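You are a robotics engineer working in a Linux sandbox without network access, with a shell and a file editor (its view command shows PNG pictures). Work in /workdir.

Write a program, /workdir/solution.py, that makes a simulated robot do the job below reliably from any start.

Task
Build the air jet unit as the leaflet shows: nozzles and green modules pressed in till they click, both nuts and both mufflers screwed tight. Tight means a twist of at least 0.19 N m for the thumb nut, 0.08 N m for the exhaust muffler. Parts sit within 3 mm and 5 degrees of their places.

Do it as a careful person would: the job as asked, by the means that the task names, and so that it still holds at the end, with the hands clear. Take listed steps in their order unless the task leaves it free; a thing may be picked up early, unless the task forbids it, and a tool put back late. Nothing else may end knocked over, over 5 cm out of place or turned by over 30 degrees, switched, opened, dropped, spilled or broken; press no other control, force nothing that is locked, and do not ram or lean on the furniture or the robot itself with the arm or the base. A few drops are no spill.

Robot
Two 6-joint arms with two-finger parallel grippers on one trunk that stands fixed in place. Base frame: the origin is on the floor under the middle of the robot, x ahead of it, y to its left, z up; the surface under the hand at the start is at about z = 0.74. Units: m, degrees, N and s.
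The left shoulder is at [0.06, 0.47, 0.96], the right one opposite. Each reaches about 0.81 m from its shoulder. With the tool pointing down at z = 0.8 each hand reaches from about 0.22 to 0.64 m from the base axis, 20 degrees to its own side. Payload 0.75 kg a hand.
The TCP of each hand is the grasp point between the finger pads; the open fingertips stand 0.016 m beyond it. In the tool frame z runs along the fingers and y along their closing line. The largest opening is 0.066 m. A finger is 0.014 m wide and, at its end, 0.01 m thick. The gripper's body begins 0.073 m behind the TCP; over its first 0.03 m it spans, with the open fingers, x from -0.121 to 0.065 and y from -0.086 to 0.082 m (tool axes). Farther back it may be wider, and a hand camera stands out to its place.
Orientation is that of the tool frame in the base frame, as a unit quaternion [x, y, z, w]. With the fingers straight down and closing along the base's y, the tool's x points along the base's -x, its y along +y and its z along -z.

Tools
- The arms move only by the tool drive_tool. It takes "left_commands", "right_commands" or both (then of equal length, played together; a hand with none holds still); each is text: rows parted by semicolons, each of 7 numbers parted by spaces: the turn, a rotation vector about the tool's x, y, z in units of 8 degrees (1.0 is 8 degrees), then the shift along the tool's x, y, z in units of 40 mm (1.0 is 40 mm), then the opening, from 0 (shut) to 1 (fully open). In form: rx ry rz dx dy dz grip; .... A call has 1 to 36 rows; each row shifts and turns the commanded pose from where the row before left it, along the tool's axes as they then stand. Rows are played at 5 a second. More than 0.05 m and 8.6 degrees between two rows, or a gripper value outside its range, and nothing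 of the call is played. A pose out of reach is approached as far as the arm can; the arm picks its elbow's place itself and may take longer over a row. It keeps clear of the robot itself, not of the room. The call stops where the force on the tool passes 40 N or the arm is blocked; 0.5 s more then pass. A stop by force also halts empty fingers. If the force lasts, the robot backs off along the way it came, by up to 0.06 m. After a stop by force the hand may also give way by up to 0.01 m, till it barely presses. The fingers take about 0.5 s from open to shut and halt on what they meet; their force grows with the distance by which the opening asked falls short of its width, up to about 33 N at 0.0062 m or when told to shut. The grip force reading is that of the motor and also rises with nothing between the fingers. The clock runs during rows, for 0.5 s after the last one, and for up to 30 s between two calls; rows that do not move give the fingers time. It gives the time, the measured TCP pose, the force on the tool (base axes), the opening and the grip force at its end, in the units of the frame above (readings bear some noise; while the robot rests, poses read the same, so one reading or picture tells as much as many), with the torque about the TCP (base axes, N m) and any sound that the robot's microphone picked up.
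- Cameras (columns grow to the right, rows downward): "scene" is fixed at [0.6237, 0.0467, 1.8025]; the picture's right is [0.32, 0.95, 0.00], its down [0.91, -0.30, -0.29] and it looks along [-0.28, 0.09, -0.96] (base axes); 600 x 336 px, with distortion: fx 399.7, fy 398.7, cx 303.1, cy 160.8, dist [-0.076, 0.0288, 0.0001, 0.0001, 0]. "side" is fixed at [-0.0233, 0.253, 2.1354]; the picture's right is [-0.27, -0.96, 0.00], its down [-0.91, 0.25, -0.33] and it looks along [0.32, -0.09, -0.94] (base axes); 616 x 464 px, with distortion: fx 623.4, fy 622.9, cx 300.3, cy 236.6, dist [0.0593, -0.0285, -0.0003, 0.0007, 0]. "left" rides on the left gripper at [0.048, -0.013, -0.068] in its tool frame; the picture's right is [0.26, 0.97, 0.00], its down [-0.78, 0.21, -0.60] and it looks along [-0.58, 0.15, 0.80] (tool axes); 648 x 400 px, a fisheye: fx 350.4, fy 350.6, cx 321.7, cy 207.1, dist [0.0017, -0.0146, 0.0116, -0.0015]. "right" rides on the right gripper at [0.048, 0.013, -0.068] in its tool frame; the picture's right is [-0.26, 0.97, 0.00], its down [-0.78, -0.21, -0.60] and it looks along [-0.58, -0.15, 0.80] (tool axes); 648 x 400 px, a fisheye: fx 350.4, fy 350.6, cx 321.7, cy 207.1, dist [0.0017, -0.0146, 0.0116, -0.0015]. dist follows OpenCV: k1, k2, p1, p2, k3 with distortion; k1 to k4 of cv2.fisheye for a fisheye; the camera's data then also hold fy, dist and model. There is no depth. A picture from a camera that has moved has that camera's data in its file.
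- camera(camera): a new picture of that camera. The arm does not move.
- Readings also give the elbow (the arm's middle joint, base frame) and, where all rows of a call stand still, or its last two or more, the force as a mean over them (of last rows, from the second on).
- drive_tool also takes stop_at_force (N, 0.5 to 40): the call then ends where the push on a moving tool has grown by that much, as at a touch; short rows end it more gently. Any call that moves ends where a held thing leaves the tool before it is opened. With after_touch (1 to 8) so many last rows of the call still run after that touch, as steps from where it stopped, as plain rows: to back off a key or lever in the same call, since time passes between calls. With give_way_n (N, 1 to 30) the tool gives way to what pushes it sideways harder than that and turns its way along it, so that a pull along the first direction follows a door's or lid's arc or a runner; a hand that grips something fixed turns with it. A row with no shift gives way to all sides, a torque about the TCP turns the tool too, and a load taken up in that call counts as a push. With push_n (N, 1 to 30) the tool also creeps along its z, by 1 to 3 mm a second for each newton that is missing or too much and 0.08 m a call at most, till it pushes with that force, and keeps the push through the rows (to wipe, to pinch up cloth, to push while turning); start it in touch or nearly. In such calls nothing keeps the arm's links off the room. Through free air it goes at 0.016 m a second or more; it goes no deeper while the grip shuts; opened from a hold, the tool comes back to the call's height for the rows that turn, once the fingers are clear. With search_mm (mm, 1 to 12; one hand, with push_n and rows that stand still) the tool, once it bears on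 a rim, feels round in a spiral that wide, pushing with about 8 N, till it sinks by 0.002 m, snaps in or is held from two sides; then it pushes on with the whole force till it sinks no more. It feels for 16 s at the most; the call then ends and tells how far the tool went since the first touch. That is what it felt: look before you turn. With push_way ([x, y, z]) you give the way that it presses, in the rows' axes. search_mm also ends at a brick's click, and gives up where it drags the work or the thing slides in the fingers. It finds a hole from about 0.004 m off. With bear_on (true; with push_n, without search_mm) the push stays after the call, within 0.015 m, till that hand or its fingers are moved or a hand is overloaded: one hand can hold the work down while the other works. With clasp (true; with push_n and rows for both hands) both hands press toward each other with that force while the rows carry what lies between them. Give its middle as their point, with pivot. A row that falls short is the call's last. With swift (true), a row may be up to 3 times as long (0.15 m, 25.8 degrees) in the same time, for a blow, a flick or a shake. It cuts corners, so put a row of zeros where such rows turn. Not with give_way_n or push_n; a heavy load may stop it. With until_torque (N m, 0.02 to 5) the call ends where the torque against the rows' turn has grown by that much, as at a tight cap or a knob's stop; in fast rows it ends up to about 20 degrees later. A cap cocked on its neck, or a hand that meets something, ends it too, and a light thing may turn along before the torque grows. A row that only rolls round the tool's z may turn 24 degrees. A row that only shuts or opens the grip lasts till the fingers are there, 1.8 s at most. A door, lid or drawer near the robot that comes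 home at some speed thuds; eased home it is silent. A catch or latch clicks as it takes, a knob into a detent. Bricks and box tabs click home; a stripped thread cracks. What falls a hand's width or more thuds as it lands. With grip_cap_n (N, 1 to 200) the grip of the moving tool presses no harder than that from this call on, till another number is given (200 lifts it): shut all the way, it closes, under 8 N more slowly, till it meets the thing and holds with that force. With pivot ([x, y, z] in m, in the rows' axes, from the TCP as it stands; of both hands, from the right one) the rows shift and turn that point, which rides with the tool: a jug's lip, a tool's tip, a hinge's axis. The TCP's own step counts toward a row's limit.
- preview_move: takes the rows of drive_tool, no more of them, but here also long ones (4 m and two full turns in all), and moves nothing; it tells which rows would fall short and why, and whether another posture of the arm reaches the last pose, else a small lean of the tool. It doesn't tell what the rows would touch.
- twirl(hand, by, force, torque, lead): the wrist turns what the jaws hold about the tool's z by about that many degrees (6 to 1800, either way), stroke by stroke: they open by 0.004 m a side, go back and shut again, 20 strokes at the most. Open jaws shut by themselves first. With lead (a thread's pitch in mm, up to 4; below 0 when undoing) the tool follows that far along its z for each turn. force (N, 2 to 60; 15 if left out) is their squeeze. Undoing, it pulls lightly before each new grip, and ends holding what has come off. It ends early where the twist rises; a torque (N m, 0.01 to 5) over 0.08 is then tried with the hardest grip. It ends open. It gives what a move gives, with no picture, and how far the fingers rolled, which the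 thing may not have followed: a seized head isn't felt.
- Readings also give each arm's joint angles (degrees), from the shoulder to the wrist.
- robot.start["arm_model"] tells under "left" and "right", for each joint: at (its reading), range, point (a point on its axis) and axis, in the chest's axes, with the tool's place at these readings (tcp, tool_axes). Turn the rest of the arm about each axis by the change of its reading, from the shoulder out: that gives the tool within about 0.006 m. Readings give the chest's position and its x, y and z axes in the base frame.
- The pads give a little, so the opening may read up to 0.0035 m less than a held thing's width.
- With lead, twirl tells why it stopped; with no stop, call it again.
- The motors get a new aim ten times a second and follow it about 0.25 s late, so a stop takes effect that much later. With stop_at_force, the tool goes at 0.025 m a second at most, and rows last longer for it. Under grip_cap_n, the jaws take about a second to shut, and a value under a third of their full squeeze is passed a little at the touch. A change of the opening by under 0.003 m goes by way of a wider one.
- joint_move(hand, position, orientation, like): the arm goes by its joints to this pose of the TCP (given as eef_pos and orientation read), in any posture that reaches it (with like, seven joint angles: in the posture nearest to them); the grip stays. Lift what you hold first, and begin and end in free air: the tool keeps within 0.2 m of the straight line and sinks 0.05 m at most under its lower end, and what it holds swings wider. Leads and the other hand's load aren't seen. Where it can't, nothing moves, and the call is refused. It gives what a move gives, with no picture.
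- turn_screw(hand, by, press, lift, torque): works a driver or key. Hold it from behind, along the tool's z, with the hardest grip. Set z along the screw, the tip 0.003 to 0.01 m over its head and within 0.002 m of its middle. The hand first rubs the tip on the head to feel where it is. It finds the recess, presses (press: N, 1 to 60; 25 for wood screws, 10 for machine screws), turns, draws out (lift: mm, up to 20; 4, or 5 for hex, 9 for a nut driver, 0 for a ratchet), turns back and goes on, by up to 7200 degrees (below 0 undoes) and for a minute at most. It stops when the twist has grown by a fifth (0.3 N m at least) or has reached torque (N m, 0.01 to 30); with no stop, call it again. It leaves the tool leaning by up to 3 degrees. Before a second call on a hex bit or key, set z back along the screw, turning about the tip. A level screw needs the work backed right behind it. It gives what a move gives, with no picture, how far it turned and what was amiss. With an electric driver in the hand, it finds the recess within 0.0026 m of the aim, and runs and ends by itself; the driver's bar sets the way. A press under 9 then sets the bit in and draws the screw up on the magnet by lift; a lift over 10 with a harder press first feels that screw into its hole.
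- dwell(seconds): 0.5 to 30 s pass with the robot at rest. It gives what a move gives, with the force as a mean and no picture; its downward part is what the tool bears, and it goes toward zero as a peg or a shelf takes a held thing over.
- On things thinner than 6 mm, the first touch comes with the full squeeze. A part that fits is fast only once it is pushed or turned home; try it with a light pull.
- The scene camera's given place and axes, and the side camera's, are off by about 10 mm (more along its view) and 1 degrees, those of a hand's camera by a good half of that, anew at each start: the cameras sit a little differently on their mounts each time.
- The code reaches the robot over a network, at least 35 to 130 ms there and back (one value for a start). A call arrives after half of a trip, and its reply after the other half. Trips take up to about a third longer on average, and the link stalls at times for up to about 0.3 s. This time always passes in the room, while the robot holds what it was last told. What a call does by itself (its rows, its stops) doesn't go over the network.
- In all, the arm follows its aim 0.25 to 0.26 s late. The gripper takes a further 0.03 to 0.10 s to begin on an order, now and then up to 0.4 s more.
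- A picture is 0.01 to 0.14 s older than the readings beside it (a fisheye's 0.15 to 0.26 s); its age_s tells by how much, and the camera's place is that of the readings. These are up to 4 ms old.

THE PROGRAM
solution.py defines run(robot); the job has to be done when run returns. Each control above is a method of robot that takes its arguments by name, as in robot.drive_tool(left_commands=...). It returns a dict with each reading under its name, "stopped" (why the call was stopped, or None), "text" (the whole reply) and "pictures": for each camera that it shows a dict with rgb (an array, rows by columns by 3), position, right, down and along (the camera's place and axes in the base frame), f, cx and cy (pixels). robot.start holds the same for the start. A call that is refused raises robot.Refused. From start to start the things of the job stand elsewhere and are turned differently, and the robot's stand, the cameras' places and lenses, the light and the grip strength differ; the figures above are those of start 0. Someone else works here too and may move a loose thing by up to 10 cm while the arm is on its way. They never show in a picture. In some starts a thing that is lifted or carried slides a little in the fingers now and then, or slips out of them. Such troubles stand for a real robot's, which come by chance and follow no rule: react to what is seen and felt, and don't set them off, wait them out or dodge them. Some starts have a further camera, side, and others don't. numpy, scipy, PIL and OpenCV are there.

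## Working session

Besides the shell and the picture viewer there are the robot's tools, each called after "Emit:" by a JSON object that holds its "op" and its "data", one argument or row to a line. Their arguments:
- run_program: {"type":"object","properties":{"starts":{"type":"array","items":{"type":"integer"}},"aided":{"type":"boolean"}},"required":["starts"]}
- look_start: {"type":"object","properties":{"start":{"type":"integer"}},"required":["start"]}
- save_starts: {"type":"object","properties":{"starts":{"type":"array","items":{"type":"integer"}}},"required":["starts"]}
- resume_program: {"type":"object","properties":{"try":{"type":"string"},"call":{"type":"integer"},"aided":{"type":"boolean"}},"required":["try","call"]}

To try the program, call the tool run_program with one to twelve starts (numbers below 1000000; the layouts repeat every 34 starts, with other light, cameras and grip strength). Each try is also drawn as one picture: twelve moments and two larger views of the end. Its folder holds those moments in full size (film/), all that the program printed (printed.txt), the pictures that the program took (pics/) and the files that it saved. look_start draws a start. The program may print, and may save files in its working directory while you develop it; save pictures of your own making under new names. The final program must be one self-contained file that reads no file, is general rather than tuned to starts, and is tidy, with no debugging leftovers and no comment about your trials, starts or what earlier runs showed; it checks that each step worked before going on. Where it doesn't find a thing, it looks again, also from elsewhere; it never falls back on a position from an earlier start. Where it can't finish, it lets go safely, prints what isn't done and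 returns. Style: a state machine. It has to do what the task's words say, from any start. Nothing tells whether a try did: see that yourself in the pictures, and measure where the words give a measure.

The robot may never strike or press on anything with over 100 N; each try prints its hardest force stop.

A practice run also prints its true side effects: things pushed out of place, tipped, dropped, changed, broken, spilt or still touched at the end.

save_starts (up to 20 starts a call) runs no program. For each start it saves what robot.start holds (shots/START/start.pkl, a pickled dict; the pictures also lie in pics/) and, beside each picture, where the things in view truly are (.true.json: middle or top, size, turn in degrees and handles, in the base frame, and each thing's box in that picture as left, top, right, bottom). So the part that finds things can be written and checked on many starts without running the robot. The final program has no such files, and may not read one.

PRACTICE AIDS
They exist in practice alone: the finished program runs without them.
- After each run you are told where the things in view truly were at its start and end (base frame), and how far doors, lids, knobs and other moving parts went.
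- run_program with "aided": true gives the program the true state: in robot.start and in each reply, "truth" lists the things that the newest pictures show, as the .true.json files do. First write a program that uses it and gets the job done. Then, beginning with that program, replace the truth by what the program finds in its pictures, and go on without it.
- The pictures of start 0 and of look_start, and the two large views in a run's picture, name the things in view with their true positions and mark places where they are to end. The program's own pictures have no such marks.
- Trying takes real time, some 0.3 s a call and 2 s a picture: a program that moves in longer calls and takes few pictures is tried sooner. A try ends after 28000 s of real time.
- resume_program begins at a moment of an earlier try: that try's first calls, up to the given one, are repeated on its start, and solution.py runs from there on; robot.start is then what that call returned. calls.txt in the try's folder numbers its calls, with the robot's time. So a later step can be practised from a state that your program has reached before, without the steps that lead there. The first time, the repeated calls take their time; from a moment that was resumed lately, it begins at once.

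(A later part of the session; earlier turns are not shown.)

```bash
cd /workdir; cat src/k_bench.py; cat src/i_lost.py
```

```text
from j_plan import *


# ------------------------------------------------- moving about and looking

TRANSIT = TABLE + 0.125
SWEEP = [np.array([x, y, TABLE]) for x in (0.36, 0.6) for y in (-0.25, 0.0, 0.25, 0.5)]
# Views that tell an arm's errors: the tool's height (m), roll and pitch (degrees), and the opening (mm).
CALIBRATION = ((0.19, 0, 0, 66), (0.14, 60, 0, 46), (0.14, -60, 0, 26), (0.16, 0, -20, 10), (0.13, 120, 0, 66))


def raised(T, by):
    return shifted(T, UP * by * MM)


class Bench:
    """The things on the table, and the ways of moving among them and of finding them."""

    def __init__(self, robot):
        self.robot, self.belief = robot, Belief()
        self.arms = [Arm(robot, self.belief, name) for name in SIDES]
        for arm in self.arms:
            arm.relax()
        self.parked, self.things, self.avoided = set(), [], []
        self.known = np.zeros((0, 3))
        self.overview, self.overview_fresh, self.overview_error = None, False, np.eye(4)
        self.table = np.ones(BENCH_SHAPE, np.uint8)
        self.airspace = np.ones(BENCH_SHAPE)

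    def bodies(self, but=None):
        """All that is known to stand on the table, but for one thing or one part."""
        return [body for thing in self.things if thing is not but for body in thing.bodies(but=but)]

    def room(self, but=None):
        return Room(self.bodies(but) + self.avoided, self.airspace)

    def nearest_arm(self, point):
        return min(self.arms, key=lambda arm: norm((point - arm.shoulder)[:2]))

    def way(self, arm, target):
        """Poses that lead over everything on the table to a target, and keep the hand from what stands around it."""
        start, room = arm.tool(), Room([], self.airspace)
        if norm((target - start)[:2, 3]) < 0.012 and norm(spin_vector(inv(start) @ target)) < 6 * DEG:
            return [target]
        high = [within_reach(arm.shoulder, shifted(T, UP * max(TRANSIT - T[2, 3], 0))) for T in (start, target)]
        points = np.vstack([BODY_RIM, corners_of([Body(arm.load.kind.solids, arm.load.at)])]) if arm.load else BODY_RIM
        out = room.overhang(np.array([glide(arm.shoulder, *high, k / 12) for k in range(13)]), points)
        detour = []
        if out.max() > max(out[0], out[-1], -0.015) + 0.005:
            inward = [np.array([0.36, 0.2 * arm.side, T[2, 3]]) - T[:3, 3] for T in high]
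            detour = [shifted(T, unit(way) * min(norm(way), 0.14)) for T, way in zip(high, inward)]
            log("   detour", out)  # DEV
        return [high[0], high[0], *detour, high[1], high[1], target]

    def park(self, arm):
        """Folds an arm away over the robot's own stand."""
        if arm not in self.parked:
            facing = about(2, -88 * DEG * arm.side)
            arm.move(*self.way(arm, pose(arm.shoulder + facing @ [0.25, 0, -0.04], facing @ TOOL_DOWN)))
            self.parked.add(arm)

    def travel(self, arm, target, roughly=False):
        """Brings a hand to rest at a pose, or roughly as near as it reaches; the other arm makes room first."""
        for other in self.arms:
            if other is not arm:
                self.park(other)
        self.parked.discard(arm)
        if not arm.go(*self.way(arm, target), rest=1):
            if arm.stopped or not roughly:
                raise Hindered("the %s hand was stopped on its way" % arm.name)
            arm.drive([STILL] * 2)

    def view(self, arm, point, height, roll=0, pitch=0):
        """Takes a picture of a point, from as near above it as the hand can safely get."""
        out = point - arm.shoulder
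        turn = about(2, math.atan2(out[1], out[0]) + roll * DEG) @ TOOL_DOWN @ about(1, pitch * DEG)
        ideal = pose(point * [1, 1, 0] + turn[:, 0] * [0.035, 0.035, 0] + UP * (TABLE + height), turn)
        shifts = lattice((-0.3, 0.3), (-0.3, 0.3), 0, 0.02)
        poses = np.array([shifted(ideal, shift) for shift in shifts])
        price = Room([], self.airspace).price(arm, poses, 66) + (np.linalg.norm(shifts, axis=1) / 0.06) ** 2
        self.travel(arm, poses[price.argmin()], roughly=True)
        return arm.shoot()

    def look_down(self):
        """Takes the overhead picture, with both arms out of its way."""
        for arm in self.arms:
            self.park(arm)
        self.arms[0].drive([STILL])
        self.overview, self.overview_fresh = Picture(self.robot.camera(camera="scene")["pictures"]["scene"]), True
        self.chart()

    def overview_camera(self):
        return self.overview_error @ self.overview.given

    def register_overview(self):
        """Corrects the overhead camera's pose by the things that the hands have placed."""
        pivot = pose(corners_of(self.bodies()).mean(0))
        fit = match(self.overview, self.overview.given, self.bodies(), (), pivot, spread_of((18, 18, 12), (0.5, 0.5, 1)))
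        log("   overview", fit.score, fit.count, fit.step[:3] / MM, fit.step[3:] / DEG)  # DEV
        if good(fit, 0.4):
            self.overview_error = inv(pivot @ nudge(fit.step) @ inv(pivot))
        self.known = corners_of(self.bodies())
        self.chart()

    def chart(self):
        self.table = bare_table(TopView(self.overview, self.overview_camera(), TABLE), self.known)
        self.airspace = airspace_over(self.table)

    def stands(self):
        """Places on the bare table where a part might be set down."""
        inner = cv2.erode(self.table, disc(0.016))[::10, ::10] > 0
        return [pose(point) for point in bench_points(TABLE)[::10, ::10][inner] if point[0] < 0.62]

    def taken(self, at):
        """Whether a known thing stands at that place."""
        point = at[:3, 3] + UP * 7 * MM
        return any(solid.distance(apply(inv(T), point[None]))[0] < 4 * MM for solids, T in self.bodies() for solid in solids)

    def on_table(self, at):
        outline = convex_patch(bench_points(TABLE)[self.table > 0])
        return cv2.pointPolygonTest(outline, ((at[:2, 3] - BENCH_LOW)[::-1] / CELL * 16).tolist(), True) * CELL / 16 > -0.03

    def confirm(self, thing, guess):
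        """Looks closely at where a thing may be; if it is there or near, it is known from then on."""
        arm = self.nearest_arm(guess[:3, 3])
        if not arm.load:
            arm.set_opening(66)
        picture = self.view(arm, guess[:3, 3], 0.15 if thing.single else 0.2)
        near = [at for at in sightings(picture, arm.camera(), arm.shades(), thing, 0.35) if norm((at - guess)[:3, 3]) < 0.16]
        fits = []
        for at in [at for at in [guess, *near] if not self.taken(at)][:5]:
            thing.put(at, 8, 6)
            fits.append((at, fit_thing(arm, picture, thing, self.bodies())[2]))
        for at, _ in sorted((pair for pair in fits if good(pair[1])), key=lambda pair: -merit(pair[1])):
            thing.put(at, 8, 6)
            if observe(arm, picture, thing, self.bodies()) and not self.taken(thing.at()):
                self.things.append(thing)
                self.known = np.vstack([self.known, corners_of(thing.bodies())])
                self.chart()
                log("found", thing.kind.name, thing.at()[:2, 3] / MM, yaw_of(thing.at()) / DEG)  # DEV
                return True
        return False

    def views(self):
        """Pictures to search in, each with its camera and what shades it: from overhead, then from the hands."""
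        if self.overview_fresh:
            yield self.overview, self.overview_camera(), ()
        self.look_down()
        yield self.overview, self.overview_camera(), ()
        for point in SWEEP:
            arm = self.nearest_arm(point)
            yield self.view(arm, point, 0.22), arm.camera(), arm.shades()

    def find(self, thing, last=None):
        """Searches for a thing, first around where it last was, till a hand's camera has seen it closely."""
        if thing in self.things:
            self.things.remove(thing)
        if last is not None and self.confirm(thing, last):
            thing.hard_to_see = thing.single and norm((thing.at() - last)[:3, 3]) < 4 * MM
            return True
        for view in self.views():
            guesses = [at for at in sightings(*view, thing) if self.on_table(at) and not self.taken(at)]
            if any(self.confirm(thing, guess) for guess in guesses[:3]):
                return True
        return False

    def grounds(self):
        return [Body(thing.solids, thing.at()) for thing in self.things]

    def adopt(self, kind, at):
        """Enters a part at that pose: with the thing that it rests on, or as a thing of its own."""
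        middle = apply(at, middle_of(kind))
        for thing, ground in zip(self.things, self.grounds()):
            if ground_under(middle, [ground]) > TABLE + MM:
                thing.parts.append(Part(kind, inv(thing.at()) @ at))
                return thing
        thing = Thing(self.belief, kind)
        thing.put(at, 1.5, 2)
        thing.parts[0].at = inv(thing.at()) @ at
        self.things.append(thing)
        return thing

    def forget(self, thing, part):
        thing.parts.remove(part)
        if thing.single:
            self.things.remove(thing)

    def leads(self, kind, view, near):
        """Unexplained patches of a part's paint in a view, the nearest to a point first."""
        picture, camera, shades = view
        known = [Body([solid for solid in solids if solid.paint != "grey"], at) for solids, at in self.bodies()]
        points = [point for point in blobs(picture, camera, [*shades, *known], kind) if self.on_table(pose(point))]
        return sorted(points, key=lambda point: norm((point - near)[:2]))[:6]

    def fallen_at(self, kind, views, points, guesses=()):
        """The pose in which two views show a part in line with one of some points, or None."""
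        ways = [at for point in points for at in ways_to_lie(kind, views[0][1][:3, 3], point, self.grounds())]
        return fit_fallen(kind, [*guesses, *ways], [(picture, camera, [*shades, *self.bodies()]) for picture, camera, shades in views])

    def examine(self, kind, point, guesses=()):
        """Looks from two sides for a fallen part about a point: whether it is there, and the views."""
        arm, views = self.nearest_arm(point), []
        arm.set_opening(66)
        for roll in (0, 70):
            picture = self.view(arm, point, 0.15, roll)
            for thing in self.things:
                if not thing.single and norm((thing.at()[:3, 3] - point)[:2]) < 0.16:
                    thing.loosen(1.5, 1)
                    observe(arm, picture, thing, self.bodies(but=thing))
            views.append((picture, arm.camera(), arm.shades()))
        points = [lead for lead in self.leads(kind, views[0], point) if norm((lead - point)[:2]) < 0.07]
        at = self.fallen_at(kind, views, points[:3], guesses)
        if at is not None:
            at = laid_down(kind, at, self.grounds())
            self.adopt(kind, at)
            log("found fallen", kind.name, at[:3, 3] / MM, lean_of(at) / DEG)  # DEV
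        return at is not None, views

    def find_fallen(self, kind, last, origin):
        """Searches for a part that may lie anyhow: where it was last, at the place it came from, then all over."""
        tried = [last[:3, 3] * [1, 1, 0] + UP * TABLE]
        found, views = self.examine(kind, tried[0], [origin])
        for view in () if found else itertools.chain(views, self.views()):
            for point in self.leads(kind, view, tried[0]):
                new = all(norm((point - other)[:2]) > 0.02 for other in tried)
                if new and (not view[0].fisheye or self.fallen_at(kind, [view, view], [point]) is not None):
                    tried.append(point)
                    if self.examine(kind, point)[0]:
                        return True
        return found

    def calibrate(self):
        """Works out each arm's joint errors and its camera's place, from pictures of the known things."""
        shots = []
        for arm in self.arms:
            near, far = sorted(self.things, key=lambda thing: norm((thing.at()[:3, 3] - arm.shoulder)[:2]))
            for thing, (height, roll, pitch, opening) in [*((near, view) for view in CALIBRATION), (far, CALIBRATION[0])]:
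                arm.set_opening(opening)
                shots.append((arm, thing, self.view(arm, thing.at()[:3, 3], height, roll, pitch), arm.joints, arm.width))
            arm.mount, score = find_mount(nominal_mount(arm.side), [(shot[2], shot[4]) for shot in shots if shot[0] is arm])
            log("mount", arm.name, score, step_of(inv(nominal_mount(arm.side)) @ arm.mount) / np.repeat([MM, DEG], 3))  # DEV
        now = [(arm, arm.joints, arm.width) for arm in self.arms]
        for _ in range(2):
            for arm in self.arms:
                self.belief.doubt(arm.errors, JOINT_ERROR)
            for thing in self.things:
                thing.put(thing.at(), 20, 3)
            missed = 0
            for arm, thing, picture, arm.joints, arm.width in shots:
                self.belief.fade(arm.wander, WANDER, 0)
                missed += not observe(arm, picture, thing, self.bodies(but=thing))
            log("offsets", *[arm.offsets() / DEG for arm in self.arms], *[t.at()[:2, 3] / MM for t in self.things])  # DEV
        for arm, arm.joints, arm.width in now:
            self.belief.fade(arm.wander, WANDER, 0)
        return missed <= 1

    def look(self, arm, thing):
        """A picture from where the hand is, to learn from a thing in it; None if that is no longer there."""
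        picture = arm.shoot()
        for shift, turn, least in ((0.3, 0.1, 0.3 if thing.hard_to_see else 0.5), (6, 3, 0.55)):
            thing.loosen(shift, turn * (3 if thing.single else 1))
            if observe(arm, picture, thing, self.bodies(but=thing), least):
                return picture
        return None
from i_find import *


# ---------------------------------------------------------- fallen parts

FALLEN = spread_of(4, 12)


def middle_of(kind):
    corners = np.vstack([solid.corners for solid in kind.solids])
    return (corners.min(0) + corners.max(0)) / 2


def resting(kind, turn):
    """The pose in which a part that is turned so lies on a level surface, with its middle over the origin."""
    lowest = corners_of([Body(kind.solids, pose(turn=turn))])[:, 2].min()
    return pose(-(turn @ middle_of(kind)) * [1, 1, 0] - UP * lowest, turn)


def lying_rests(kind):
    """The ways in which a part can lie on its side."""
    sides = [(0, 90), (1, 90), (0, -90), (1, -90)][:1 if kind is BAR else max(kind.turns // 90, 1)]
    return [resting(kind, about(axis, angle * DEG)) for axis, angle in sides]


def level_rests(kind):
    return [np.eye(4), *lying_rests(kind)] + ([] if kind is BAR else [resting(kind, about(0, math.pi))])


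def key_solid(kind):
    """The piece of a part by whose paint it is noticed."""
    return max((solid for solid in kind.solids if solid.paint != "white"), key=lambda solid: solid.radius)


def blobs(picture, camera, shades, kind):
    """Points, each in line with a patch of a part's paint that the shades don't account for."""
    view, key = TopView(picture, camera, TABLE + 0.02, shades), key_solid(kind)
    mask = (view.looks(key.paint) > 0.5) & (cv2.erode(view.seen.astype(np.uint8), disc(CELL)) > 0)
    _, _, stats, middles = cv2.connectedComponentsWithStats(cv2.morphologyEx(mask.astype(np.uint8), cv2.MORPH_OPEN, disc(CELL)))
    areas = stats[:, cv2.CC_STAT_AREA] * CELL ** 2
    return [np.r_[BENCH_LOW + middle[::-1] * CELL, TABLE + 0.02] for middle, area in zip(middles[1:], areas[1:])
            if 40 * MM ** 2 < area < 8 * key.radius ** 2]


def ground_under(point, bodies):
    eye = point + UP
    return max(eye[2] - first_hits(bodies, eye, -UP[None])[0][0], TABLE)


def ways_to_lie(kind, eye, point, grounds):
    """Poses in which a part would show its paint in line with a point."""
    ground, poses = ground_under(point, grounds), []
    for rest in [*level_rests(kind), *(resting(kind, about(0, lean * DEG)) for lean in (45, 135))]:
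        key = apply(rest, key_solid(kind).middle)
        at = eye + (point - eye) * (ground + key[2] - eye[2]) / (point[2] - eye[2])
        poses += [pose(at) @ spot(0, 0, 0, yaw) @ pose(-key) @ rest
                  for yaw in range(0, max(kind.turns, 1) if abs(rest[2, 2]) > 0.9 else 360, 30)]
    return poses


def fit_fallen(kind, guesses, views):
    """The pose near one of the guesses that two views bear out best, or None. A view is picture, camera, other bodies."""
    def refit(view, at, pivot, spread):
        fit = match(*view[:2], [Body(kind.solids, at)], view[2], pivot, spread)
        strain = fit.step @ np.linalg.solve(FALLEN, fit.step)
        return merit(fit) * math.exp(-strain / 40), fit, pivot @ nudge(fit.step) @ inv(pivot) @ at

    pivots = [pose(apply(at, key_solid(kind).middle)) for at in guesses]
    firsts = [(*refit(views[0], at, pivot, FALLEN), pivot) for at, pivot in zip(guesses, pivots)]
    best, found = 0, None
    for worth, first, at, pivot in sorted(firsts, key=lambda entry: -entry[0])[:10]:
        _, second, at = refit(views[1], at, pivot, first.spread + spread_of(0.8, 1))
        _, third, at = refit(views[0], at, pivot, second.spread + spread_of(0.4, 0.5))
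        log("   fallen", worth, first.score, first.count, second.score, second.count, third.score, at[:3, 3] / MM, lean_of(at) / DEG)  # DEV
        worth += merit(second) + merit(third)
        if worth > best and second.score + third.score > 1.35 and min(second.count, third.count) >= 12:
            best, found = worth, at
    return found


def laid_down(kind, at, grounds):
    """A fitted pose, set square on what is under it where it is nearly so."""
    if not kind.turns:
        at = at @ flat(yaw=math.atan2(-at[2, 0], at[2, 1]))
    axis = np.abs(at[2, :3]).argmax()
    if abs(at[2, axis]) < math.cos(11 * DEG):
        return at
    middle = apply(at, middle_of(kind))
    at = pose(middle, spin(np.cross(at[:3, axis] * np.sign(at[2, axis]), UP))) @ shifted(at, -middle)
    gap = corners_of([Body(kind.solids, at)])[:, 2].min() - ground_under(middle, grounds)
    return shifted(at, -UP * gap) if abs(gap) < 4.5 * MM else at
```

```bash
cd /workdir; sed -n 1,300p src/l_job.py
```

```text
from k_bench import *


# ------------------------------------------------------------------ the job

Task = namedtuple("Task", "action kind seat")
MOST_SETBACKS, MOST_STEPS, MOST_CLEARINGS = 8, 150, 4
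SQUEEZE = {NUT.name: 200, MUFFLER.name: 24}


def leaflet():
    """The leaflet's steps. The nuts go down loosely, then tight by turns, so that the bar stays level."""
    tasks = []
    for kind in (NOZZLE, VALVE, BAR, NUT, MODULE, MUFFLER):
        seats = [seat for other, seat in UNIT_SEATS if other is kind]
        tasks += [Task("fit", kind, seat) for seat in seats]
        if kind is NUT:
            tasks += [Task("run down", kind, seat) for seat in seats[:1]]
            tasks += [Task("tighten", kind, seat) for seat in seats[::-1] + seats[1:]]
        elif kind is MUFFLER:
            tasks += [Task("tighten", kind, seat) for seat in seats[::-1]]
    return tasks


def holes_of(off):
    """Where, in mm, the holes of a bar lie that is so far off its seat."""
    return apply(off, [(x * MM, 0, 0) for x in STUDS]) / MM


class Job:
    """The state machine: each state does one step, checks it, and returns the next state."""

    def __init__(self, robot):
        self.robot, self.bench, self.tasks = robot, Bench(robot), leaflet()
        self.unit = Thing(self.bench.belief, MANIFOLD, [])
        self.tray = Thing(self.bench.belief, TRAY, [Part(kind, at) for kind, at in TRAY_SEATS])
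        self.ready, self.why, self.setbacks, self.steps = False, "it makes no headway", 0, 0
        self.arm, self.cleared, self.origin = self.bench.arms[0], [], flat(0.45, 0.1, TABLE)
        self.thing = self.part = self.grasp = self.twin = self.place = self.raking = None
        self.lost, self.fell, self.planned = None, None, np.eye(4)

    def run(self):
        state = self.survey
        while state:
            self.steps += 1
            if self.setbacks > MOST_SETBACKS or self.steps > MOST_STEPS:
                state = self.give_up
            log("STATE", state.__name__, "call", self.robot.n, "t", self.robot.t, *([self.task.action, self.task.kind.name] if self.tasks else []))  # DEV
            try:
                state = state()
            except Exception as why:
                if not isinstance(why, Setback): import traceback; say(traceback.format_exc()[-700:])  # DEV
                say("SETBACK call", self.robot.n, state.__name__, why)  # DEV
                self.why, self.setbacks = str(why), self.setbacks + 1
                if isinstance(why, Hindered):
                    self.arm.failed_at.append(self.planned)
                state = None if state == self.give_up else self.recover

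    @property
    def task(self):
        return self.tasks[0]

    def task_done(self):
        self.tasks.pop(0)
        self.setbacks = self.steps = 0
        for arm in self.bench.arms:
            arm.failed_at.clear()
        return self.choose

    def route(self, toppled, but=None):
        kind, at = self.task.kind, self.unit.at()
        ledges = [at @ ledge for ledge in UNIT_LEDGES] if kind.name not in (VALVE.name, BAR.name) else []
        return Route(self.bench.arms, self.bench.room(but), kind, at @ self.task.seat, self.bench.stands() + ledges, toppled)

    def spare_parts(self, kind):
        return [(thing, part) for thing in self.bench.things for part in thing.parts if part.kind is kind and not part.seated]

    def seated_part(self, seat):
        return next(part for part in self.unit.parts if part.seated and norm((part.at - seat)[:2, 3]) < 4 * MM
                    and part.kind is self.task.kind)

    def height(self):
        """How far, in mm, the held part is above the place that it is brought to."""
        return (self.arm.load_at() - self.unit.at() @ self.place)[2, 3] / MM

    def holding_at(self, height, aside=STILL):
        """The tool's pose that holds the part so many mm above the place that it is brought to, or a step aside."""
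        return raised(self.unit.at() @ self.place @ nudge(aside), height) @ inv(self.arm.load.at)

    def look_at_unit(self):
        """Sees the manifold and what the hand holds in one picture."""
        picture = self.bench.look(self.arm, self.unit)
        if picture is None:
            self.lost = self.unit
            raise Setback("the manifold is not where it was")
        if self.arm.load:
            observe_load(self.arm, picture, self.bench.bodies())
        return picture

    # -- getting to know the bench

    def survey(self):
        self.bench.things.clear()
        self.bench.look_down()
        for thing in (self.unit, self.tray):
            if not self.bench.find(thing):
                raise Setback("the %s was not found" % thing.kind.name)
        return self.calibrate

    def calibrate(self):
        if not self.bench.calibrate():
            raise Setback("the pictures of the manifold and the tray disagree")
        self.bench.register_overview()
        self.ready = True
        return self.take_stock

    def take_stock(self):
        for task in self.tasks:
            if task.action == "fit" and not any(task.kind is kind for kind, _ in TRAY_SEATS):
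                self.bench.find(Thing(self.bench.belief, task.kind))
        dump(self)  # DEV
        return self.choose

    def search(self):
        """Looks for a thing that has been moved, or for one more part of the kind that is due."""
        thing, last = (self.lost, self.lost.at()) if self.lost else (Thing(self.bench.belief, self.task.kind), None)
        self.lost = None
        if self.bench.find(thing, last):
            return self.carry if self.arm.load else self.retrieve if self.fell is not None else self.choose
        if not thing.single:
            raise Setback("the %s was not found" % thing.kind.name)
        self.fell = self.origin if last is None else last
        return self.retrieve

    def retrieve(self):
        """Looks for a part that has fallen or toppled."""
        last, self.fell = self.fell, None
        if not self.bench.find_fallen(self.task.kind, last, self.origin):
            raise Setback("the %s was not found" % self.task.kind.name)
        return self.choose

    def mislaid(self, why):
        """Gives up the place of the chosen part, so that it is searched for."""
        self.fell = self.origin = self.thing.at() @ self.part.at
        self.bench.forget(self.thing, self.part)
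        return Hindered(why % self.part.kind.name)

    # -- taking a part

    def choose(self):
        if not self.tasks:
            return self.inspect
        if self.task.action in ("run down", "tighten"):
            return self.screw
        spares = self.spare_parts(self.task.kind)
        if self.task.action == "clear":
            spares = [pair for pair in spares if pair[1] is self.cleared[-1]]
        if not spares:
            return self.task_done() if self.task.action == "clear" else self.search
        plans, shoulder = [], self.bench.arms[0].shoulder
        for thing, part in sorted(spares, key=lambda pair: (pair[0] is not self.unit, upright(pair[1].at),
                                                            norm((pair[0].at() @ pair[1].at)[:3, 3] - shoulder))):
            route = self.route(not upright(part.at), but=part)
            plans.append((*route.pick(thing.at() @ part.at), thing, part))
            if plans[-1][0] < (8 if thing is self.unit or not upright(part.at) else 4):
                break
        price, self.arm, self.grasp, self.twin, self.thing, self.part = min(plans, key=lambda plan: plan[0])
        log("   pick", price, self.arm.name, "tilt", tilt_of(self.grasp.at) / DEG, "across", self.grasp.across, self.gripping()[:3, 3] / MM)  # DEV
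        if self.task.kind is BAR and price > 3 and self.thing.single and self.setbacks < 4:
            ways = (way for arm in self.bench.arms for way in rakes(arm, route, self.thing.at() @ self.part.at))
            self.raking = min(ways, key=lambda way: way.price, default=None)
            if self.raking and self.raking.price < price:
                return self.rake
        return self.approach if price < np.inf else self.make_room

    def make_room(self):
        """Has the nearest neighbour of a part that no hand can take set aside first."""
        if self.task.action == "clear":
            self.tasks.pop(0)
            return self.choose
        middle = apply(self.thing.at() @ self.part.at, middle_of(self.part.kind))
        others = [(norm(apply(thing.at() @ part.at, middle_of(part.kind)) - middle), part) for thing in self.bench.things
                  for part in thing.parts if not part.seated and part is not self.part and part not in self.cleared]
        distance, part = min(others, key=lambda pair: pair[0], default=(np.inf, None))
        if distance > 0.06 or len(self.cleared) >= MOST_CLEARINGS:
            raise Setback("no hand can take a " + self.task.kind.name)
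        self.cleared.append(part)
        self.tasks.insert(0, Task("clear", part.kind, [seat for kind, seat in UNIT_SEATS if kind is part.kind][-1]))
        return self.choose

    def rake(self):
        """Draws the bar nearer with shut fingers."""
        _, arm, start, end, leaves = self.raking
        self.arm, self.planned, lay = arm, start, self.thing.at()
        arm.set_opening(0)
        self.bench.travel(arm, raised(end, 40))
        self.lost = self.thing
        if self.bench.look(arm, self.thing) is None or norm((self.thing.at() - lay)[:2, 3]) > 6 * MM:
            raise Setback("the bar is not where it was")
        arm.move(raised(start, 40), raised(start, 40), raised(start, 2), stride=0.012, stop_at_force=18)
        arm.settle(start, within=(4, 1.5, 5), tries=3)
        arm.go(end, stride=0.005, stop_at_force=15, free=False)
        arm.move(raised(shifted(arm.tool(), unit((start - end)[:3, 3]) * 0.01), 10), raised(arm.tool(), 40), stride=0.012)
        self.lost = Thing(self.bench.belief, BAR)
        self.lost.put(leaves, 10, 5)
        self.bench.forget(self.thing, self.part)
        self.setbacks += 1
        return self.search

    def gripping(self):
        return self.thing.at() @ self.part.at @ self.twin @ self.grasp.at

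    def approach(self):
        arm, self.planned = self.arm, self.gripping()
        arm.set_opening(self.grasp.across + PICK_PLAY)
        self.bench.travel(arm, raised(self.planned, 35))
        picture, standing = self.bench.look(arm, self.thing), upright(self.part.at)
        if picture is None:
            if self.thing.single and not standing:
                raise self.mislaid("the %s is not where it was")
            self.lost = self.thing
            raise Setback("the %s is not where it was" % self.thing.kind.name)
        if not self.thing.single:
            spread = spread_of((0.7, 0.7, 0.2), (0.5, 0.5, 2)) if standing else spread_of((2, 2, 0.3), (0.5, 0.5, 4))
            seen = observe_part(arm, picture, self.part.kind, [self.thing.at() @ self.part.at], self.bench.bodies(but=self.part), spread)
            if seen is not None:
                self.part.at = inv(self.thing.at()) @ seen
            elif not standing:
                raise self.mislaid("the %s is not where it was")
        moved = step_of(inv(self.planned) @ self.gripping())
        return self.choose if norm(moved[:3]) > 6 * MM or norm(moved[3:]) > 6 * DEG else self.grip

    def grip(self):
        arm, part, target = self.arm, self.part, self.gripping()
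        if norm(arm.miss(target)[:2]) > 2.5 * MM:
            arm.move(raised(target, 30))
        arm.move(raised(target, 1), stride=0.012, stop_at_force=18)
        arm.settle(target, within=(1.2, 1.3, 1.5))
        self.bench.overview_fresh = False
        if not arm.shut_on(self.grasp.across):
            raise self.mislaid("the fingers did not get the %s")
        self.origin = self.thing.at() @ part.at
        at = inv(arm.tool()) @ self.origin @ self.twin
        at = shifted(at, [0, apply(inv(self.grasp.at) - at, middle_of(part.kind))[1], 0])
        arm.load = Load(part.kind, at, at)
        self.bench.forget(self.thing, part)
        arm.snapped, self.place = False, self.task.seat
        if self.in_mouth():
            self.place = min((self.place @ twin for twin in twins_of(part.kind)), key=lambda at: abs(yaw_of(inv(self.unit.at() @ at) @ arm.load_at())))
            return self.sink_bar if part.kind is BAR else self.sink
        return self.lift

    def lift(self):
        arm, start = self.arm, self.arm.tool()
        arm.move(raised(start, 4), raised(start, 8), raised(start, 12), raised(start, 16), raised(start, 45), rest=2)
        observe_load(arm, arm.shoot(), self.bench.bodies())
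        return self.carry

    def carry(self):
        arm, grasp = self.arm, self.grasp
        slid = step_of(grasp.at @ arm.load.at)
        if norm(slid[:3]) > 3 * MM or norm(slid[3:]) > 5 * DEG:
            log("   slid", slid / np.repeat([MM, DEG], 3))  # DEV
            grasp = self.grasp = grasp._replace(at=inv(arm.load.at))
        price, place, final = self.route(tilt_of(grasp.at) > 45 * DEG).drop(arm, grasp, aside=self.task.action == "clear")
        log("   drop", price, place[:3, 3] / MM, final)  # DEV
        if price == np.inf:
            raise Setback("there is no place for the " + arm.load.kind.name)
        self.place, self.planned = inv(self.unit.at()) @ place, place @ grasp.at
        return self.align if final else self.set_down

    # -- putting it down

    def lower(self, floor):
        """Lowers the held part in short stages, till it bears on something or is down at that height."""
        arm, aim = self.arm, self.height()
        while self.height() > floor + 1:
            aim = min(aim - 1.5, max(aim - 4.5, floor - 1))
            arm.go(raised(arm.tool(), aim - self.height()), stride=0.0025, free=False)
            log("   lower", aim, self.height(), arm.force)  # DEV
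            if self.height() - aim > (1.5 if arm.force[2] > 5 else 7):
                break

    def let_go(self):
        arm = self.arm
        arm.open_to(self.grasp.across + DROP_PLAY + 2)
        arm.move(raised(arm.tool(), 40), stride=0.012, rest=2)

    def set_down(self):
        arm, kind = self.arm, self.task.kind
        self.bench.travel(arm, self.holding_at(20))
        if upright(self.place) and self.place[2, 3] > 0.01:
            self.look_at_unit()
        else:
            observe_load(arm, arm.shoot(), self.bench.bodies())
        arm.move(self.holding_at(5), stride=0.005, stop_at_force=18)
        arm.settle(self.holding_at(4), arm.load.at[:3, 3], within=(2, 1.5, 3), tries=4)
        self.lower(-2)
        place, held = self.unit.at() @ self.place, arm.load_at()
        if self.height() > 3.5:
```

```bash
cd /workdir; sed -n 300,600p src/l_job.py; cat src/_dev.py
```

```text
        if self.height() > 3.5:
            self.bench.avoided.append(Body([rod(0, 0, 0, 30, 50, None)], flat(*place[:2, 3], TABLE)))
            raise Setback("something is in the way of the " + kind.name)
        self.let_go()
        self.thing = self.bench.adopt(kind, flat(*held[:2, 3], place[2, 3], yaw_of(held @ inv(place))) @ pose(turn=place[:3, :3]))
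        self.part = self.thing.parts[-1]
        if self.thing.single and self.bench.look(arm, self.thing) is None:
            raise self.mislaid("the %s did not stay where it was put")
        return self.choose

    def align(self):
        arm, rim = self.arm, self.task.kind.rim
        self.bench.travel(arm, self.holding_at(rim + 12))
        self.look_at_unit()
        arm.move(self.holding_at(rim + 3), stride=0.005)
        within = (0.6 if self.task.kind.fastening in ("pins", "studs") else 0.9, 1.8, 0.2 if self.task.kind is BAR else 1.0)
        for _ in range(3):
            arm.settle(self.holding_at(rim + 2.5), arm.load.at[:3, 3], within)
            arm.drive([STILL])
            self.look_at_unit()
            miss = arm.miss(self.holding_at(rim + 2.5), arm.load.at[:3, 3])
            log("   aligned", miss / np.repeat([MM, DEG], 3))  # DEV
            if norm(miss[:2]) < (within[0] + 0.4) * MM and abs(miss[5]) < 1.5 * within[2] * DEG:
                break
        arm.snapped = False
        return self.sink_bar if self.task.kind is BAR else self.sink

    def press(self, force, search=None):
        """Pushes the held part straight down, feeling for the mouth within so many mm."""
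        way = [float(v) for v in -self.arm.tool()[2, :3]]
        self.arm.drive([STILL] * (3 if search else 10), push_n=force, push_way=way, **({"search_mm": search} if search else {}))
        log("   pressed", force, self.height())  # DEV

    def off_place(self):
        """The held part's pose, counted from the place that it is brought to."""
        return inv(self.unit.at() @ self.place) @ self.arm.load_at()

    def in_mouth(self):
        """Whether the held part has entered its seat."""
        off = inv(self.unit.at() @ self.task.seat) @ self.arm.load_at()
        if self.task.kind is BAR:
            return abs(off[0, 3]) < 8 * MM and (np.abs(holes_of(off)[:, 1:]) < (4, 17.5)).all()
        return upright(off) and norm(off[:2, 3]) < 4 * MM and off[2, 3] / MM < self.task.kind.entry + 3

    def glance(self):
        """Corrects the places of the manifold and of the held part, if a picture shows them."""
        picture = self.bench.look(self.arm, self.unit)
        if picture:
            observe_load(self.arm, picture, self.bench.bodies())
        log("   sunk", step_of(self.off_place()) / np.repeat([MM, DEG], 3))  # DEV

    def check_entry(self):
        self.glance()
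        if not self.in_mouth():
            raise Setback("the %s did not go into its seat" % self.task.kind.name)

    def sink(self):
        kind = self.task.kind
        self.lower(kind.entry - 2)
        if kind.fastening == "click":
            return self.click
        for search in (3, 4):
            if self.height() > kind.entry + 0.4 * min(kind.rim - kind.entry, 6):
                self.press(7, search)
                self.lower(kind.entry - 2)
        self.check_entry()
        return self.start_thread if kind.fastening == "thread" else self.release

    def rub(self, *offsets, depth=3):
        """Slides the held bar, under a light push, through these offsets (mm) along and across its place."""
        start, frame = self.holding_at(self.height() - depth), (self.unit.at() @ self.place)[:3, :2]
        self.arm.go(*(shifted(start, frame @ offset * MM) for offset in offsets), stride=0.0008, free=False)
        log("   rubbed", self.height(), self.arm.force)  # DEV

    def sink_bar(self):
        """Gets the bar onto both studs. Where it comes to lie on them, it is lifted and aimed against its miss."""
        arm, aside = self.arm, np.zeros(6)
        for attempt in range(6):
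            self.lower(12.5)
            self.glance()
            if self.in_mouth():
                return self.bed_bar
            miss = step_of(self.off_place()) * [1, 1, 0, 0, 0, 1]
            aside = aside / 2 - 0.25 * miss
            arm.relax()
            arm.go(self.holding_at(BAR.rim + 3.5, miss), stride=0.0025, free=False)
            if abs(miss[1]) > 8 * MM or lean_of(arm.tool() @ inv(self.grasp.at)) > 7 * DEG:
                break
            arm.settle(self.holding_at(BAR.rim + 2.5, aside), arm.load.at[:3, 3], (0.6, 1.8, 0.2))
            if attempt in (1, 3):
                self.rub((0, 0), (-3, 0), (3, 0), (0, 0), depth=5)
        raise Setback("the bar did not go onto its studs")

    def bed_bar(self):
        """Gets the bar past the shoulders of the posts, by rubbing it to and fro across them."""
        for attempt in range(6):
            self.lower(-2)
            self.glance()
            if holes_of(self.off_place())[:, 2].max() < 4:
                break
            self.arm.relax()
            ways = [3.5 * np.array([math.sin(angle), math.cos(angle)]) for angle in np.array([0, 90]) * DEG + attempt * 0.6]
            self.rub(ways[0], -ways[0], ways[1], -ways[1], (0, 0))
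        return self.release

    def click(self):
        for force, search in ((20, 3), (28, 3), (30, None)):
            if not self.arm.snapped:
                self.press(force, search)
            if self.arm.snapped:
                break
            self.check_entry()
        return self.release

    def start_thread(self):
        """Gives the part a first turn before it is let go."""
        arm, at = self.arm, self.unit.at() @ self.place
        last = max((last for first, last in arcs(arm, self.bench.room(), at, self.grasp) if first == 0), default=0)
        if last:
            self.turn(min(last, 320), until_torque=0.1)
        return self.release

    def release(self):
        self.let_go()
        return self.review

    def review(self):
        """Looks whether the part is in its seat; if it only stands there, it is the next to be taken."""
        kind, seat = self.task.kind, self.task.seat
        expected = raised(seat, kind.entry if kind.fastening == "thread" else 0)
        seen = self.see_seated(kind, expected)
        for roll in (50, -50):
            if seen is None:
                self.bench.view(self.arm, (self.unit.at() @ seat)[:3, 3], 0.125, roll)
                seen = self.see_seated(kind, expected)
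        snapped = kind.fastening == "click" and self.arm.snapped
        self.fell = self.unit.at() @ seat if seen is None and not snapped else None
        if self.fell is not None:
            raise Setback("the %s is not in its seat" % kind.name)
        part = Part(kind, seen)
        self.unit.parts.append(part)
        if not snapped and not self.in_place(seen, expected, 1.5 if kind.fastening == "click" else 3, 2 if kind is BAR else 5):
            raise Setback("the %s is not down in its seat" % kind.name)
        part.at, part.seated = expected, True
        return self.task_done()

    def see_seated(self, kind, expected, but=None):
        """The pose on the manifold in which a new picture shows a part, or None."""
        picture = self.look_at_unit()
        guesses = [raised(expected, lift) for lift in (0, 5, 10)]
        if kind is BAR:
            guesses += [raised(expected, 4.5) @ pose(turn=about(1, pitch * DEG)) for pitch in (-2.5, 2.5)]
        seen = observe_part(self.arm, picture, kind, [self.unit.at() @ at for at in guesses],
                            self.bench.bodies(but=but), spread_of((1, 1, 2), (2, 2, 1.5)))
        return None if seen is None else inv(self.unit.at()) @ seen

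    @staticmethod
    def in_place(at, seat, above=3, lean=5):
        off = inv(seat) @ at
        return norm(off[:2, 3]) < 3 * MM and off[2, 3] < above * MM and lean_of(off) < lean * DEG

    # -- screwing

    def turn(self, by, **options):
        """Turns the hand clockwise about the seat's axis, by so many degrees; False if it is stopped."""
        arm, tool = self.arm, self.arm.tool()
        if tilt_of(self.grasp.at) < 4 * DEG:
            count = math.ceil(abs(by) / 24)
            options = options if by > 0 else {}
            return arm.drive([np.r_[0, 0, 0, 0, 0, by / count * DEG]] * count, **options)
        axis, count = pose((self.unit.at() @ self.task.seat)[:3, 3]), math.ceil(abs(by) / 6)
        return arm.go(*(axis @ spot(0, 0, 0, -by * (k + 1) / count) @ inv(axis) @ tool for k in range(count)), free=False)

    def stroke(self, length):
        """One clockwise stroke, slow once the twist rises: how far it went and the most twist that it met."""
        arm, kind, upright = self.arm, self.task.kind, tilt_of(self.grasp.at) < 4 * DEG
        done, most, creep = 0, 0.0, 0
        while done < length - 3 and most < kind.twist + 0.17:
            before = yaw_of(arm.tool() @ inv(self.grasp.at))
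            by = min(length - done, 4 if creep else 10 if done == 0 else 360 if upright else 25)
            free = self.turn(by, **({"until_torque": kind.twist / 2} if by > 10 else {}))
            done += by if free else max(1, (before - yaw_of(arm.tool() @ inv(self.grasp.at)) + 0.2) % (2 * math.pi) / DEG - 11)
            most = max(most, arm.twist)
            creep = 8 if not free or arm.twist > 0.15 else max(creep - 1, 0)
            log("     turn", by, done, free, "twist", arm.twist, arm.force)  # DEV
        return done, most

    def screw(self):
        kind, seat, part = self.task.kind, self.task.seat, self.seated_part(self.task.seat)
        arm, self.grasp, first, last = plan_strokes(self.bench.arms, self.bench.room(but=part), kind, self.unit.at() @ seat)
        log("   strokes", arm.name, tilt_of(self.grasp.at) / DEG, first, last)  # DEV
        self.arm, opening = arm, self.grasp.across + 10

        def start():
            return self.unit.at() @ part.at @ spot(0, 0, 0, -first) @ self.grasp.at

        self.planned = start()
        arm.set_opening(opening)
        self.bench.travel(arm, raised(start(), 30))
        self.look_at_unit()
        arm.move(raised(start(), 1), stride=0.012, stop_at_force=18)
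        self.look_at_unit()
        turns, firm = 0.0, 0
        while True:
            arm.settle(start(), apply(inv(self.grasp.at), (0, 0, (kind.tips + 6) * MM)), within=(1.0, 1.5, 8), tries=4)
            if not arm.shut_on(self.grasp.across, grip_cap_n=SQUEEZE[kind.name]):
                raise Hindered("the fingers did not get the " + kind.name)
            done, most = self.stroke(last - first)
            arm.set_opening(opening)
            arm.drive([STILL] * 2, grip_cap_n=200)
            turns, firm = turns + done / 360, firm + (most > kind.twist + 0.11)
            height = max((part.at - seat)[2, 3] / MM - done / 360, 0)
            part.at = raised(seat, height)
            log("   stroke", done, most, "turns", turns, "height", height)  # DEV
            if most >= kind.twist + 0.17 or firm > 1 or (self.task.action == "run down" and height < 1.6):
                break
            if turns > kind.entry + 6:
                raise Setback("the %s does not get tight" % kind.name)
            self.turn(-done)
        arm.move(raised(arm.tool(), 25), stride=0.012, rest=2)
        seen = self.see_seated(kind, part.at, but=part)
        if self.task.action == "tighten":
            if seen is None or not self.in_place(seen, seat):
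                raise Setback("the %s is not down in its seat" % kind.name)
            part.at = seat
        return self.task_done()

    # -- troubles and the end

    def recover(self):
        """Frees the hand upward, and takes the job up again where it stands."""
        arm, seating = self.arm, False
        if arm.load and arm.width < 4 * MM:
            self.fell, arm.load = arm.load_at(), None
            seating = norm((self.fell - self.unit.at() @ self.task.seat)[:3, 3]) < 0.04
        elif arm.load and self.in_mouth():
            return self.release
        if not arm.load and arm.grip < 0.1:
            arm.set_opening(max(arm.width / MM, self.grasp.across if self.grasp else 0) + 10)
            arm.drive([STILL] * 2, grip_cap_n=200)
        arm.move(shifted(arm.tool(), UP * max(TRANSIT - arm.tool()[2, 3], 0)), stride=0.012, rest=2)
        if not self.ready:
            return self.survey
        if self.lost or arm.load:
            return self.search if self.lost else self.carry
        return self.review if seating else self.choose if self.fell is None else self.retrieve

    def inspect(self):
        """A last look at every seat."""
        self.arm = arm = self.bench.arms[0]
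        arm.set_opening(66)
        unseen = list(self.unit.parts)
        for x, roll in ((-75, 0), (0, 0), (75, 0), (75, 90), (-75, 90), (-75, -90), (75, -90)):
            picture = self.bench.view(arm, apply(self.unit.at(), (x * MM, 0, 0)), 0.15, roll)
            if not observe(arm, picture, self.unit):
                continue
            for part in list(unseen):
                at = self.unit.at() @ part.at
                seen = observe_part(arm, picture, part.kind, [at], self.bench.bodies(but=part), spread_of(1, 1.5))
                if seen is not None and self.in_place(seen, at):
                    unseen.remove(part)
            if not unseen:
                break
        for part in unseen:
            print("Not seen in its seat at the end: a", part.kind.name)
        return self.finish

    def finish(self):
        for arm in self.bench.arms:
            self.bench.park(arm)
        return None

    def give_up(self):
        """Says what is left, puts down what the hand holds, and clears the bench."""
        print("Stopped, since %s. Not done: %s." % (self.why, ", ".join("%s %s" % (t.action, t.kind.name) for t in self.tasks)))
        arm = self.arm
        if arm.load:
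            arm.go(shifted(arm.tool(), UP * (TABLE - arm.load_at()[2, 3])), stride=0.005, stop_at_force=10)
            arm.open_to(self.grasp.across + 10)
        return self.finish() if arm.go(shifted(arm.tool(), UP * 0.06), stride=0.012) else None


def run(robot):
    robot = Spy(robot)  # DEV
    robot.Refused = robot.r.Refused  # DEV
    job = Job(robot)  # DEV
    job.run()  # DEV
    return say("END calls", robot.n, "t", robot.t, "pics", COUNT[0], "left", len(job.tasks))  # DEV
    Job(robot).run()
import pickle, time, os
import numpy as np, cv2
DATA = []
np.set_printoptions(suppress=True, linewidth=200)
LOG = {}
def log(*a):
    if 'f' not in LOG: LOG['f'] = open('log.txt', 'w')
    print(*[np.round(x, 2) if isinstance(x, (np.ndarray, float, np.floating)) else x for x in a], file=LOG['f'], flush=True)
def say(*a):
    log(*a); print(*[np.round(x, 2) if isinstance(x, (np.ndarray, float, np.floating)) else x for x in a], flush=True)
def extra(reply):
    return ' | '.join(l for l in reply['text'].split('\n') if l and not l.startswith(('left_', 'right_', 'chest', 't:', 'left joints', 'right joints', 'truth')))
COUNT = [0]
def overlay(picture, tag, scale=1.0):
    im = np.clip(picture.rgb[..., ::-1] * 255, 0, 255).astype(np.uint8)
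    if scale != 1: im = cv2.resize(im, None, fx=scale, fy=scale, interpolation=cv2.INTER_CUBIC)
    im = np.ascontiguousarray(im)
    for pixels, good in picture.marks:
        for u, k in zip(pixels, good):
            cv2.circle(im, tuple(int(v) for v in ((u + .5) * scale - .5) * 16), 12, (0, 255, 0) if k else (255, 0, 255), -1, cv2.LINE_AA, 4)
    if tag: cv2.imwrite('o%03d_%s.jpg' % (getattr(picture, 'number', 0), tag), im, [1, 85])
    return im
class Spy:
    """Counts calls and keeps what is needed to look at the pictures offline."""
    def __init__(s, robot): s.r, s.start, s.n, s.t, s.truth = robot, robot.start, 0, 0, None
    def __getattr__(s, name):
        f = getattr(s.r, name)
        def call(**k):
            r = f(**k); s.n += 1; s.t = r.get('t', s.t); s.truth = r.get('truth', s.truth)
            if 'heard' in r['text']: log('      [%d]' % s.n, [l for l in r['text'].split('\n') if 'heard' in l])
            return r
        return call
SHOTS = []
def shot(arm, picture):
    if SHOTS: overlay(SHOTS.pop(), 'p')
    COUNT[0] += 1; picture.number = COUNT[0]; SHOTS.append(picture)
    log('   pic', picture.number, 'call', arm.robot.n if hasattr(arm.robot, 'n') else 0, arm.name)
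def dump(job):
    b = job.bench
    pickle.dump(dict(overview=b.overview.__dict__, error=b.overview_error, known=b.known, things=[(t.kind.name, t.at()) for t in b.things]), open('bench.pkl', 'wb'))
```

```bash
cd /workdir; ls runs/022_start29 runs/022_start29/film | head -60; cat runs/022_start29/printed.txt | head -60; cat tools/lg.sh; cat tools/tplan.py; cat tools/truth.py
```

```text
runs/022_start29:
bench.pkl
calls.txt
film
film.png
log.txt
o001_p.jpg
o002_p.jpg
o003_p.jpg
o004_p.jpg
o005_p.jpg
o006_p.jpg
o007_p.jpg
o008_p.jpg
o009_p.jpg
o010_p.jpg
o011_p.jpg
o012_p.jpg
o013_p.jpg
o014_p.jpg
o015_p.jpg
o016_p.jpg
o017_p.jpg
o018_p.jpg
o019_p.jpg
o020_p.jpg
o021_p.jpg
o022_p.jpg
o023_p.jpg
o024_p.jpg
o025_p.jpg
o026_p.jpg
o027_p.jpg
o028_p.jpg
o029_p.jpg
o030_p.jpg
o031_p.jpg
o032_p.jpg
o033_p.jpg
o034_p.jpg
o035_p.jpg
o036_p.jpg
o037_p.jpg
o038_p.jpg
o039_p.jpg
o040_p.jpg
o041_p.jpg
o042_p.jpg
o043_p.jpg
o044_p.jpg
o045_p.jpg
o046_p.jpg
o047_p.jpg
o048_p.jpg
o049_p.jpg
o050_p.jpg
o051_p.jpg
o052_p.jpg
o053_p.jpg
o054_p.jpg
SETBACK call 473 grip the fingers did not get the nut
SETBACK call 487 make_room no hand can take a nut
SETBACK call 488 make_room no hand can take a nut
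SETBACK call 489 make_room no hand can take a nut
SETBACK call 490 make_room no hand can take a nut
SETBACK call 491 make_room no hand can take a nut
SETBACK call 492 make_room no hand can take a nut
SETBACK call 493 make_room no hand can take a nut
SETBACK call 494 make_room no hand can take a nut
Stopped, since no hand can take a nut. Not done: fit nut, run down nut, tighten nut, tighten nut, tighten nut, fit module, fit module, fit module, fit module, fit muffler, fit muffler, tighten muffler, tighten muffler.
END calls 497 t 900.7 pics 107 left 13
#!/bin/bash
# lg.sh run from to [width]: log between two call numbers, without joint lines
awk -v a=$2 -v b=$3 '/^ +J /{n=$2; next} /^STATE/{n=$4} n>=a && n<=b' /workdir/runs/$1/log.txt | sed 's/the commanded pose is now the measured one//; s/ tool went since the first touch//' | cut -c1-${4:-150}
import sys,pickle,json,time; sys.path[:0]=['/workdir/src','/workdir/tools']
from j_plan import *
import i_find; i_find.log=lambda *a:None
from truth import things
class A:
    failed_at = []
    def __init__(s,n): s.name=n;s.side=SIDES[n];s.shoulder=np.array([.06,.47*SIDES[n],.96])
    def offsets(s): return np.zeros(6)
arms=[A('left'),A('right')]
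def layout(s):
    T=things(s);g=lambda n:[flat(*t['centre'][:2],TABLE,t['yaw']*DEG) for t in T if t['name']==n]
    M=g('valve manifold')[0]@spot(0,-2.5,0);nz=g('air nozzle');tray=flat(*np.mean([a[:3,3] for a in nz],0),yaw_of(nz[0])+math.pi)
    parts=[(k,tray@a) for k,a in TRAY_SEATS]+[(VALVE,a) for a in g('solenoid valve')]+[(BAR,a) for a in g('clamp bar')]+[(NUT,a) for a in g('thumb nut')]
    d=pickle.load(open(f'/workdir/shots/{s}/start.pkl','rb'));p=Picture(d['pictures']['scene'])
    c=[a for a in sightings(p,p.given,(),Thing(Belief(),NUT),.6) if norm((a-parts[-1][1])[:2,3])>.04]
    parts.append((NUT,c[0] if c else tray@spot(110,0,0)))
    fixed=[Body(MANIFOLD.solids,M),Body(TRAY.solids,tray)]
    pts=corners_of(fixed+[Body(k.solids,a) for k,a in parts])
    m=np.zeros(BENCH_SHAPE,np.uint8);cv2.fillConvexPoly(m,convex_patch(pts),1,shift=4)
    P=bench_points(TABLE);tab=(cv2.dilate(m,disc(.03))>0)|((P[...,0]>pts[:,0].min())&(P[...,0]<.70)&(P[...,1]>-.3)&(P[...,1]<.62))
    st=P[::10,::10][cv2.erode(tab.astype(np.uint8),disc(.016))[::10,::10]>0]
    return M,tray,parts,fixed,airspace_over(tab.astype(np.uint8)),[pose(p) for p in st if p[0]<.62]
def follow(kind,place,seat,room,stands,toppled=False):
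    R=Route(arms,room,kind,seat,stands,toppled);txt=''
    for hop in range(6):
        pr,arm,g,tw=R.pick(place)
        if kind is BAR and pr>3:
            r=min((r for a in arms for r in rakes(a,R,place)),key=lambda r:r.price,default=None)
            if r and r.price<pr: txt+='(%.1f rake %.1f %s%d %.0f)'%(pr,r.price,r.arm.name[0],round(tilt_of(r.start)/DEG),norm((r.end-r.start)[:3,3])/MM); place=r.leaves; continue
        if hop==0: txt='%.1f'%pr
        if not np.isfinite(pr): break
        _,place,done=R.drop(arm,g);txt+='%s%d%s'%(arm.name[0].upper(),round(tilt_of(g.at)/DEG),('*' if g.price else '')+('' if done else '~' if lean_of(place)>.2 else '^' if place[2,3]>.75 else '_'))
        if done: break
    return txt
if __name__=='__main__':
  only=[a for a in sys.argv[1:] if not a.isdigit()]
  for s in [int(a) for a in sys.argv[1:] if a.isdigit()]:
    M,tray,parts,fixed,air,st=layout(s);out=[];t0=time.time();rng=np.random.default_rng(s)
    for kind,seat in UNIT_SEATS:
        cand=[i for i,(k,a) in enumerate(parts) if k is kind];i=min(cand,key=lambda i:norm(parts[i][1][:2,3]-arms[0].shoulder[:2]));place=parts.pop(i)[1]
        room=Room(fixed+[Body(k.solids,a) for k,a in parts],air)
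        stands=st+([M@l for l in UNIT_LEDGES] if kind not in(VALVE,BAR) else [])
        if 'fall' in only:
            if len(cand)==2 or kind is BAR:
                rest=level_rests(kind)[rng.integers(1,len(level_rests(kind)))] if kind is not NOZZLE and kind is not MUFFLER else lying_rests(kind)[0]
                at=flat(*place[:2,3],TABLE+(.0139 if kind in(NOZZLE,MODULE,MUFFLER) else 0),rng.uniform(0,6.3))@rest
                t1=time.time(); out.append(kind.name[:2]+'[%d]'%(lean_of(at)/DEG+.5)+follow(kind,at,M@seat,room,stands,True)+'(%.0fs)'%(time.time()-t1))
        elif not only or kind.name in only: out.append(kind.name[:2]+follow(kind,place,M@seat,room,stands))
        fixed.append(Body(kind.solids,M@seat))
    print(s,' '.join(out),'%.0fs'%(time.time()-t0),flush=True)
import json,glob,numpy as np
def things(s):
    out=[]
    for f in sorted(glob.glob(f'/workdir/shots/{s}/pics/*.true.json')):
        for t in json.load(open(f))['things']:
            if not any(o['name']==t['name'] and np.allclose(o['centre'],t['centre'],atol=1e-4) for o in out): out.append(t)
    return out
```

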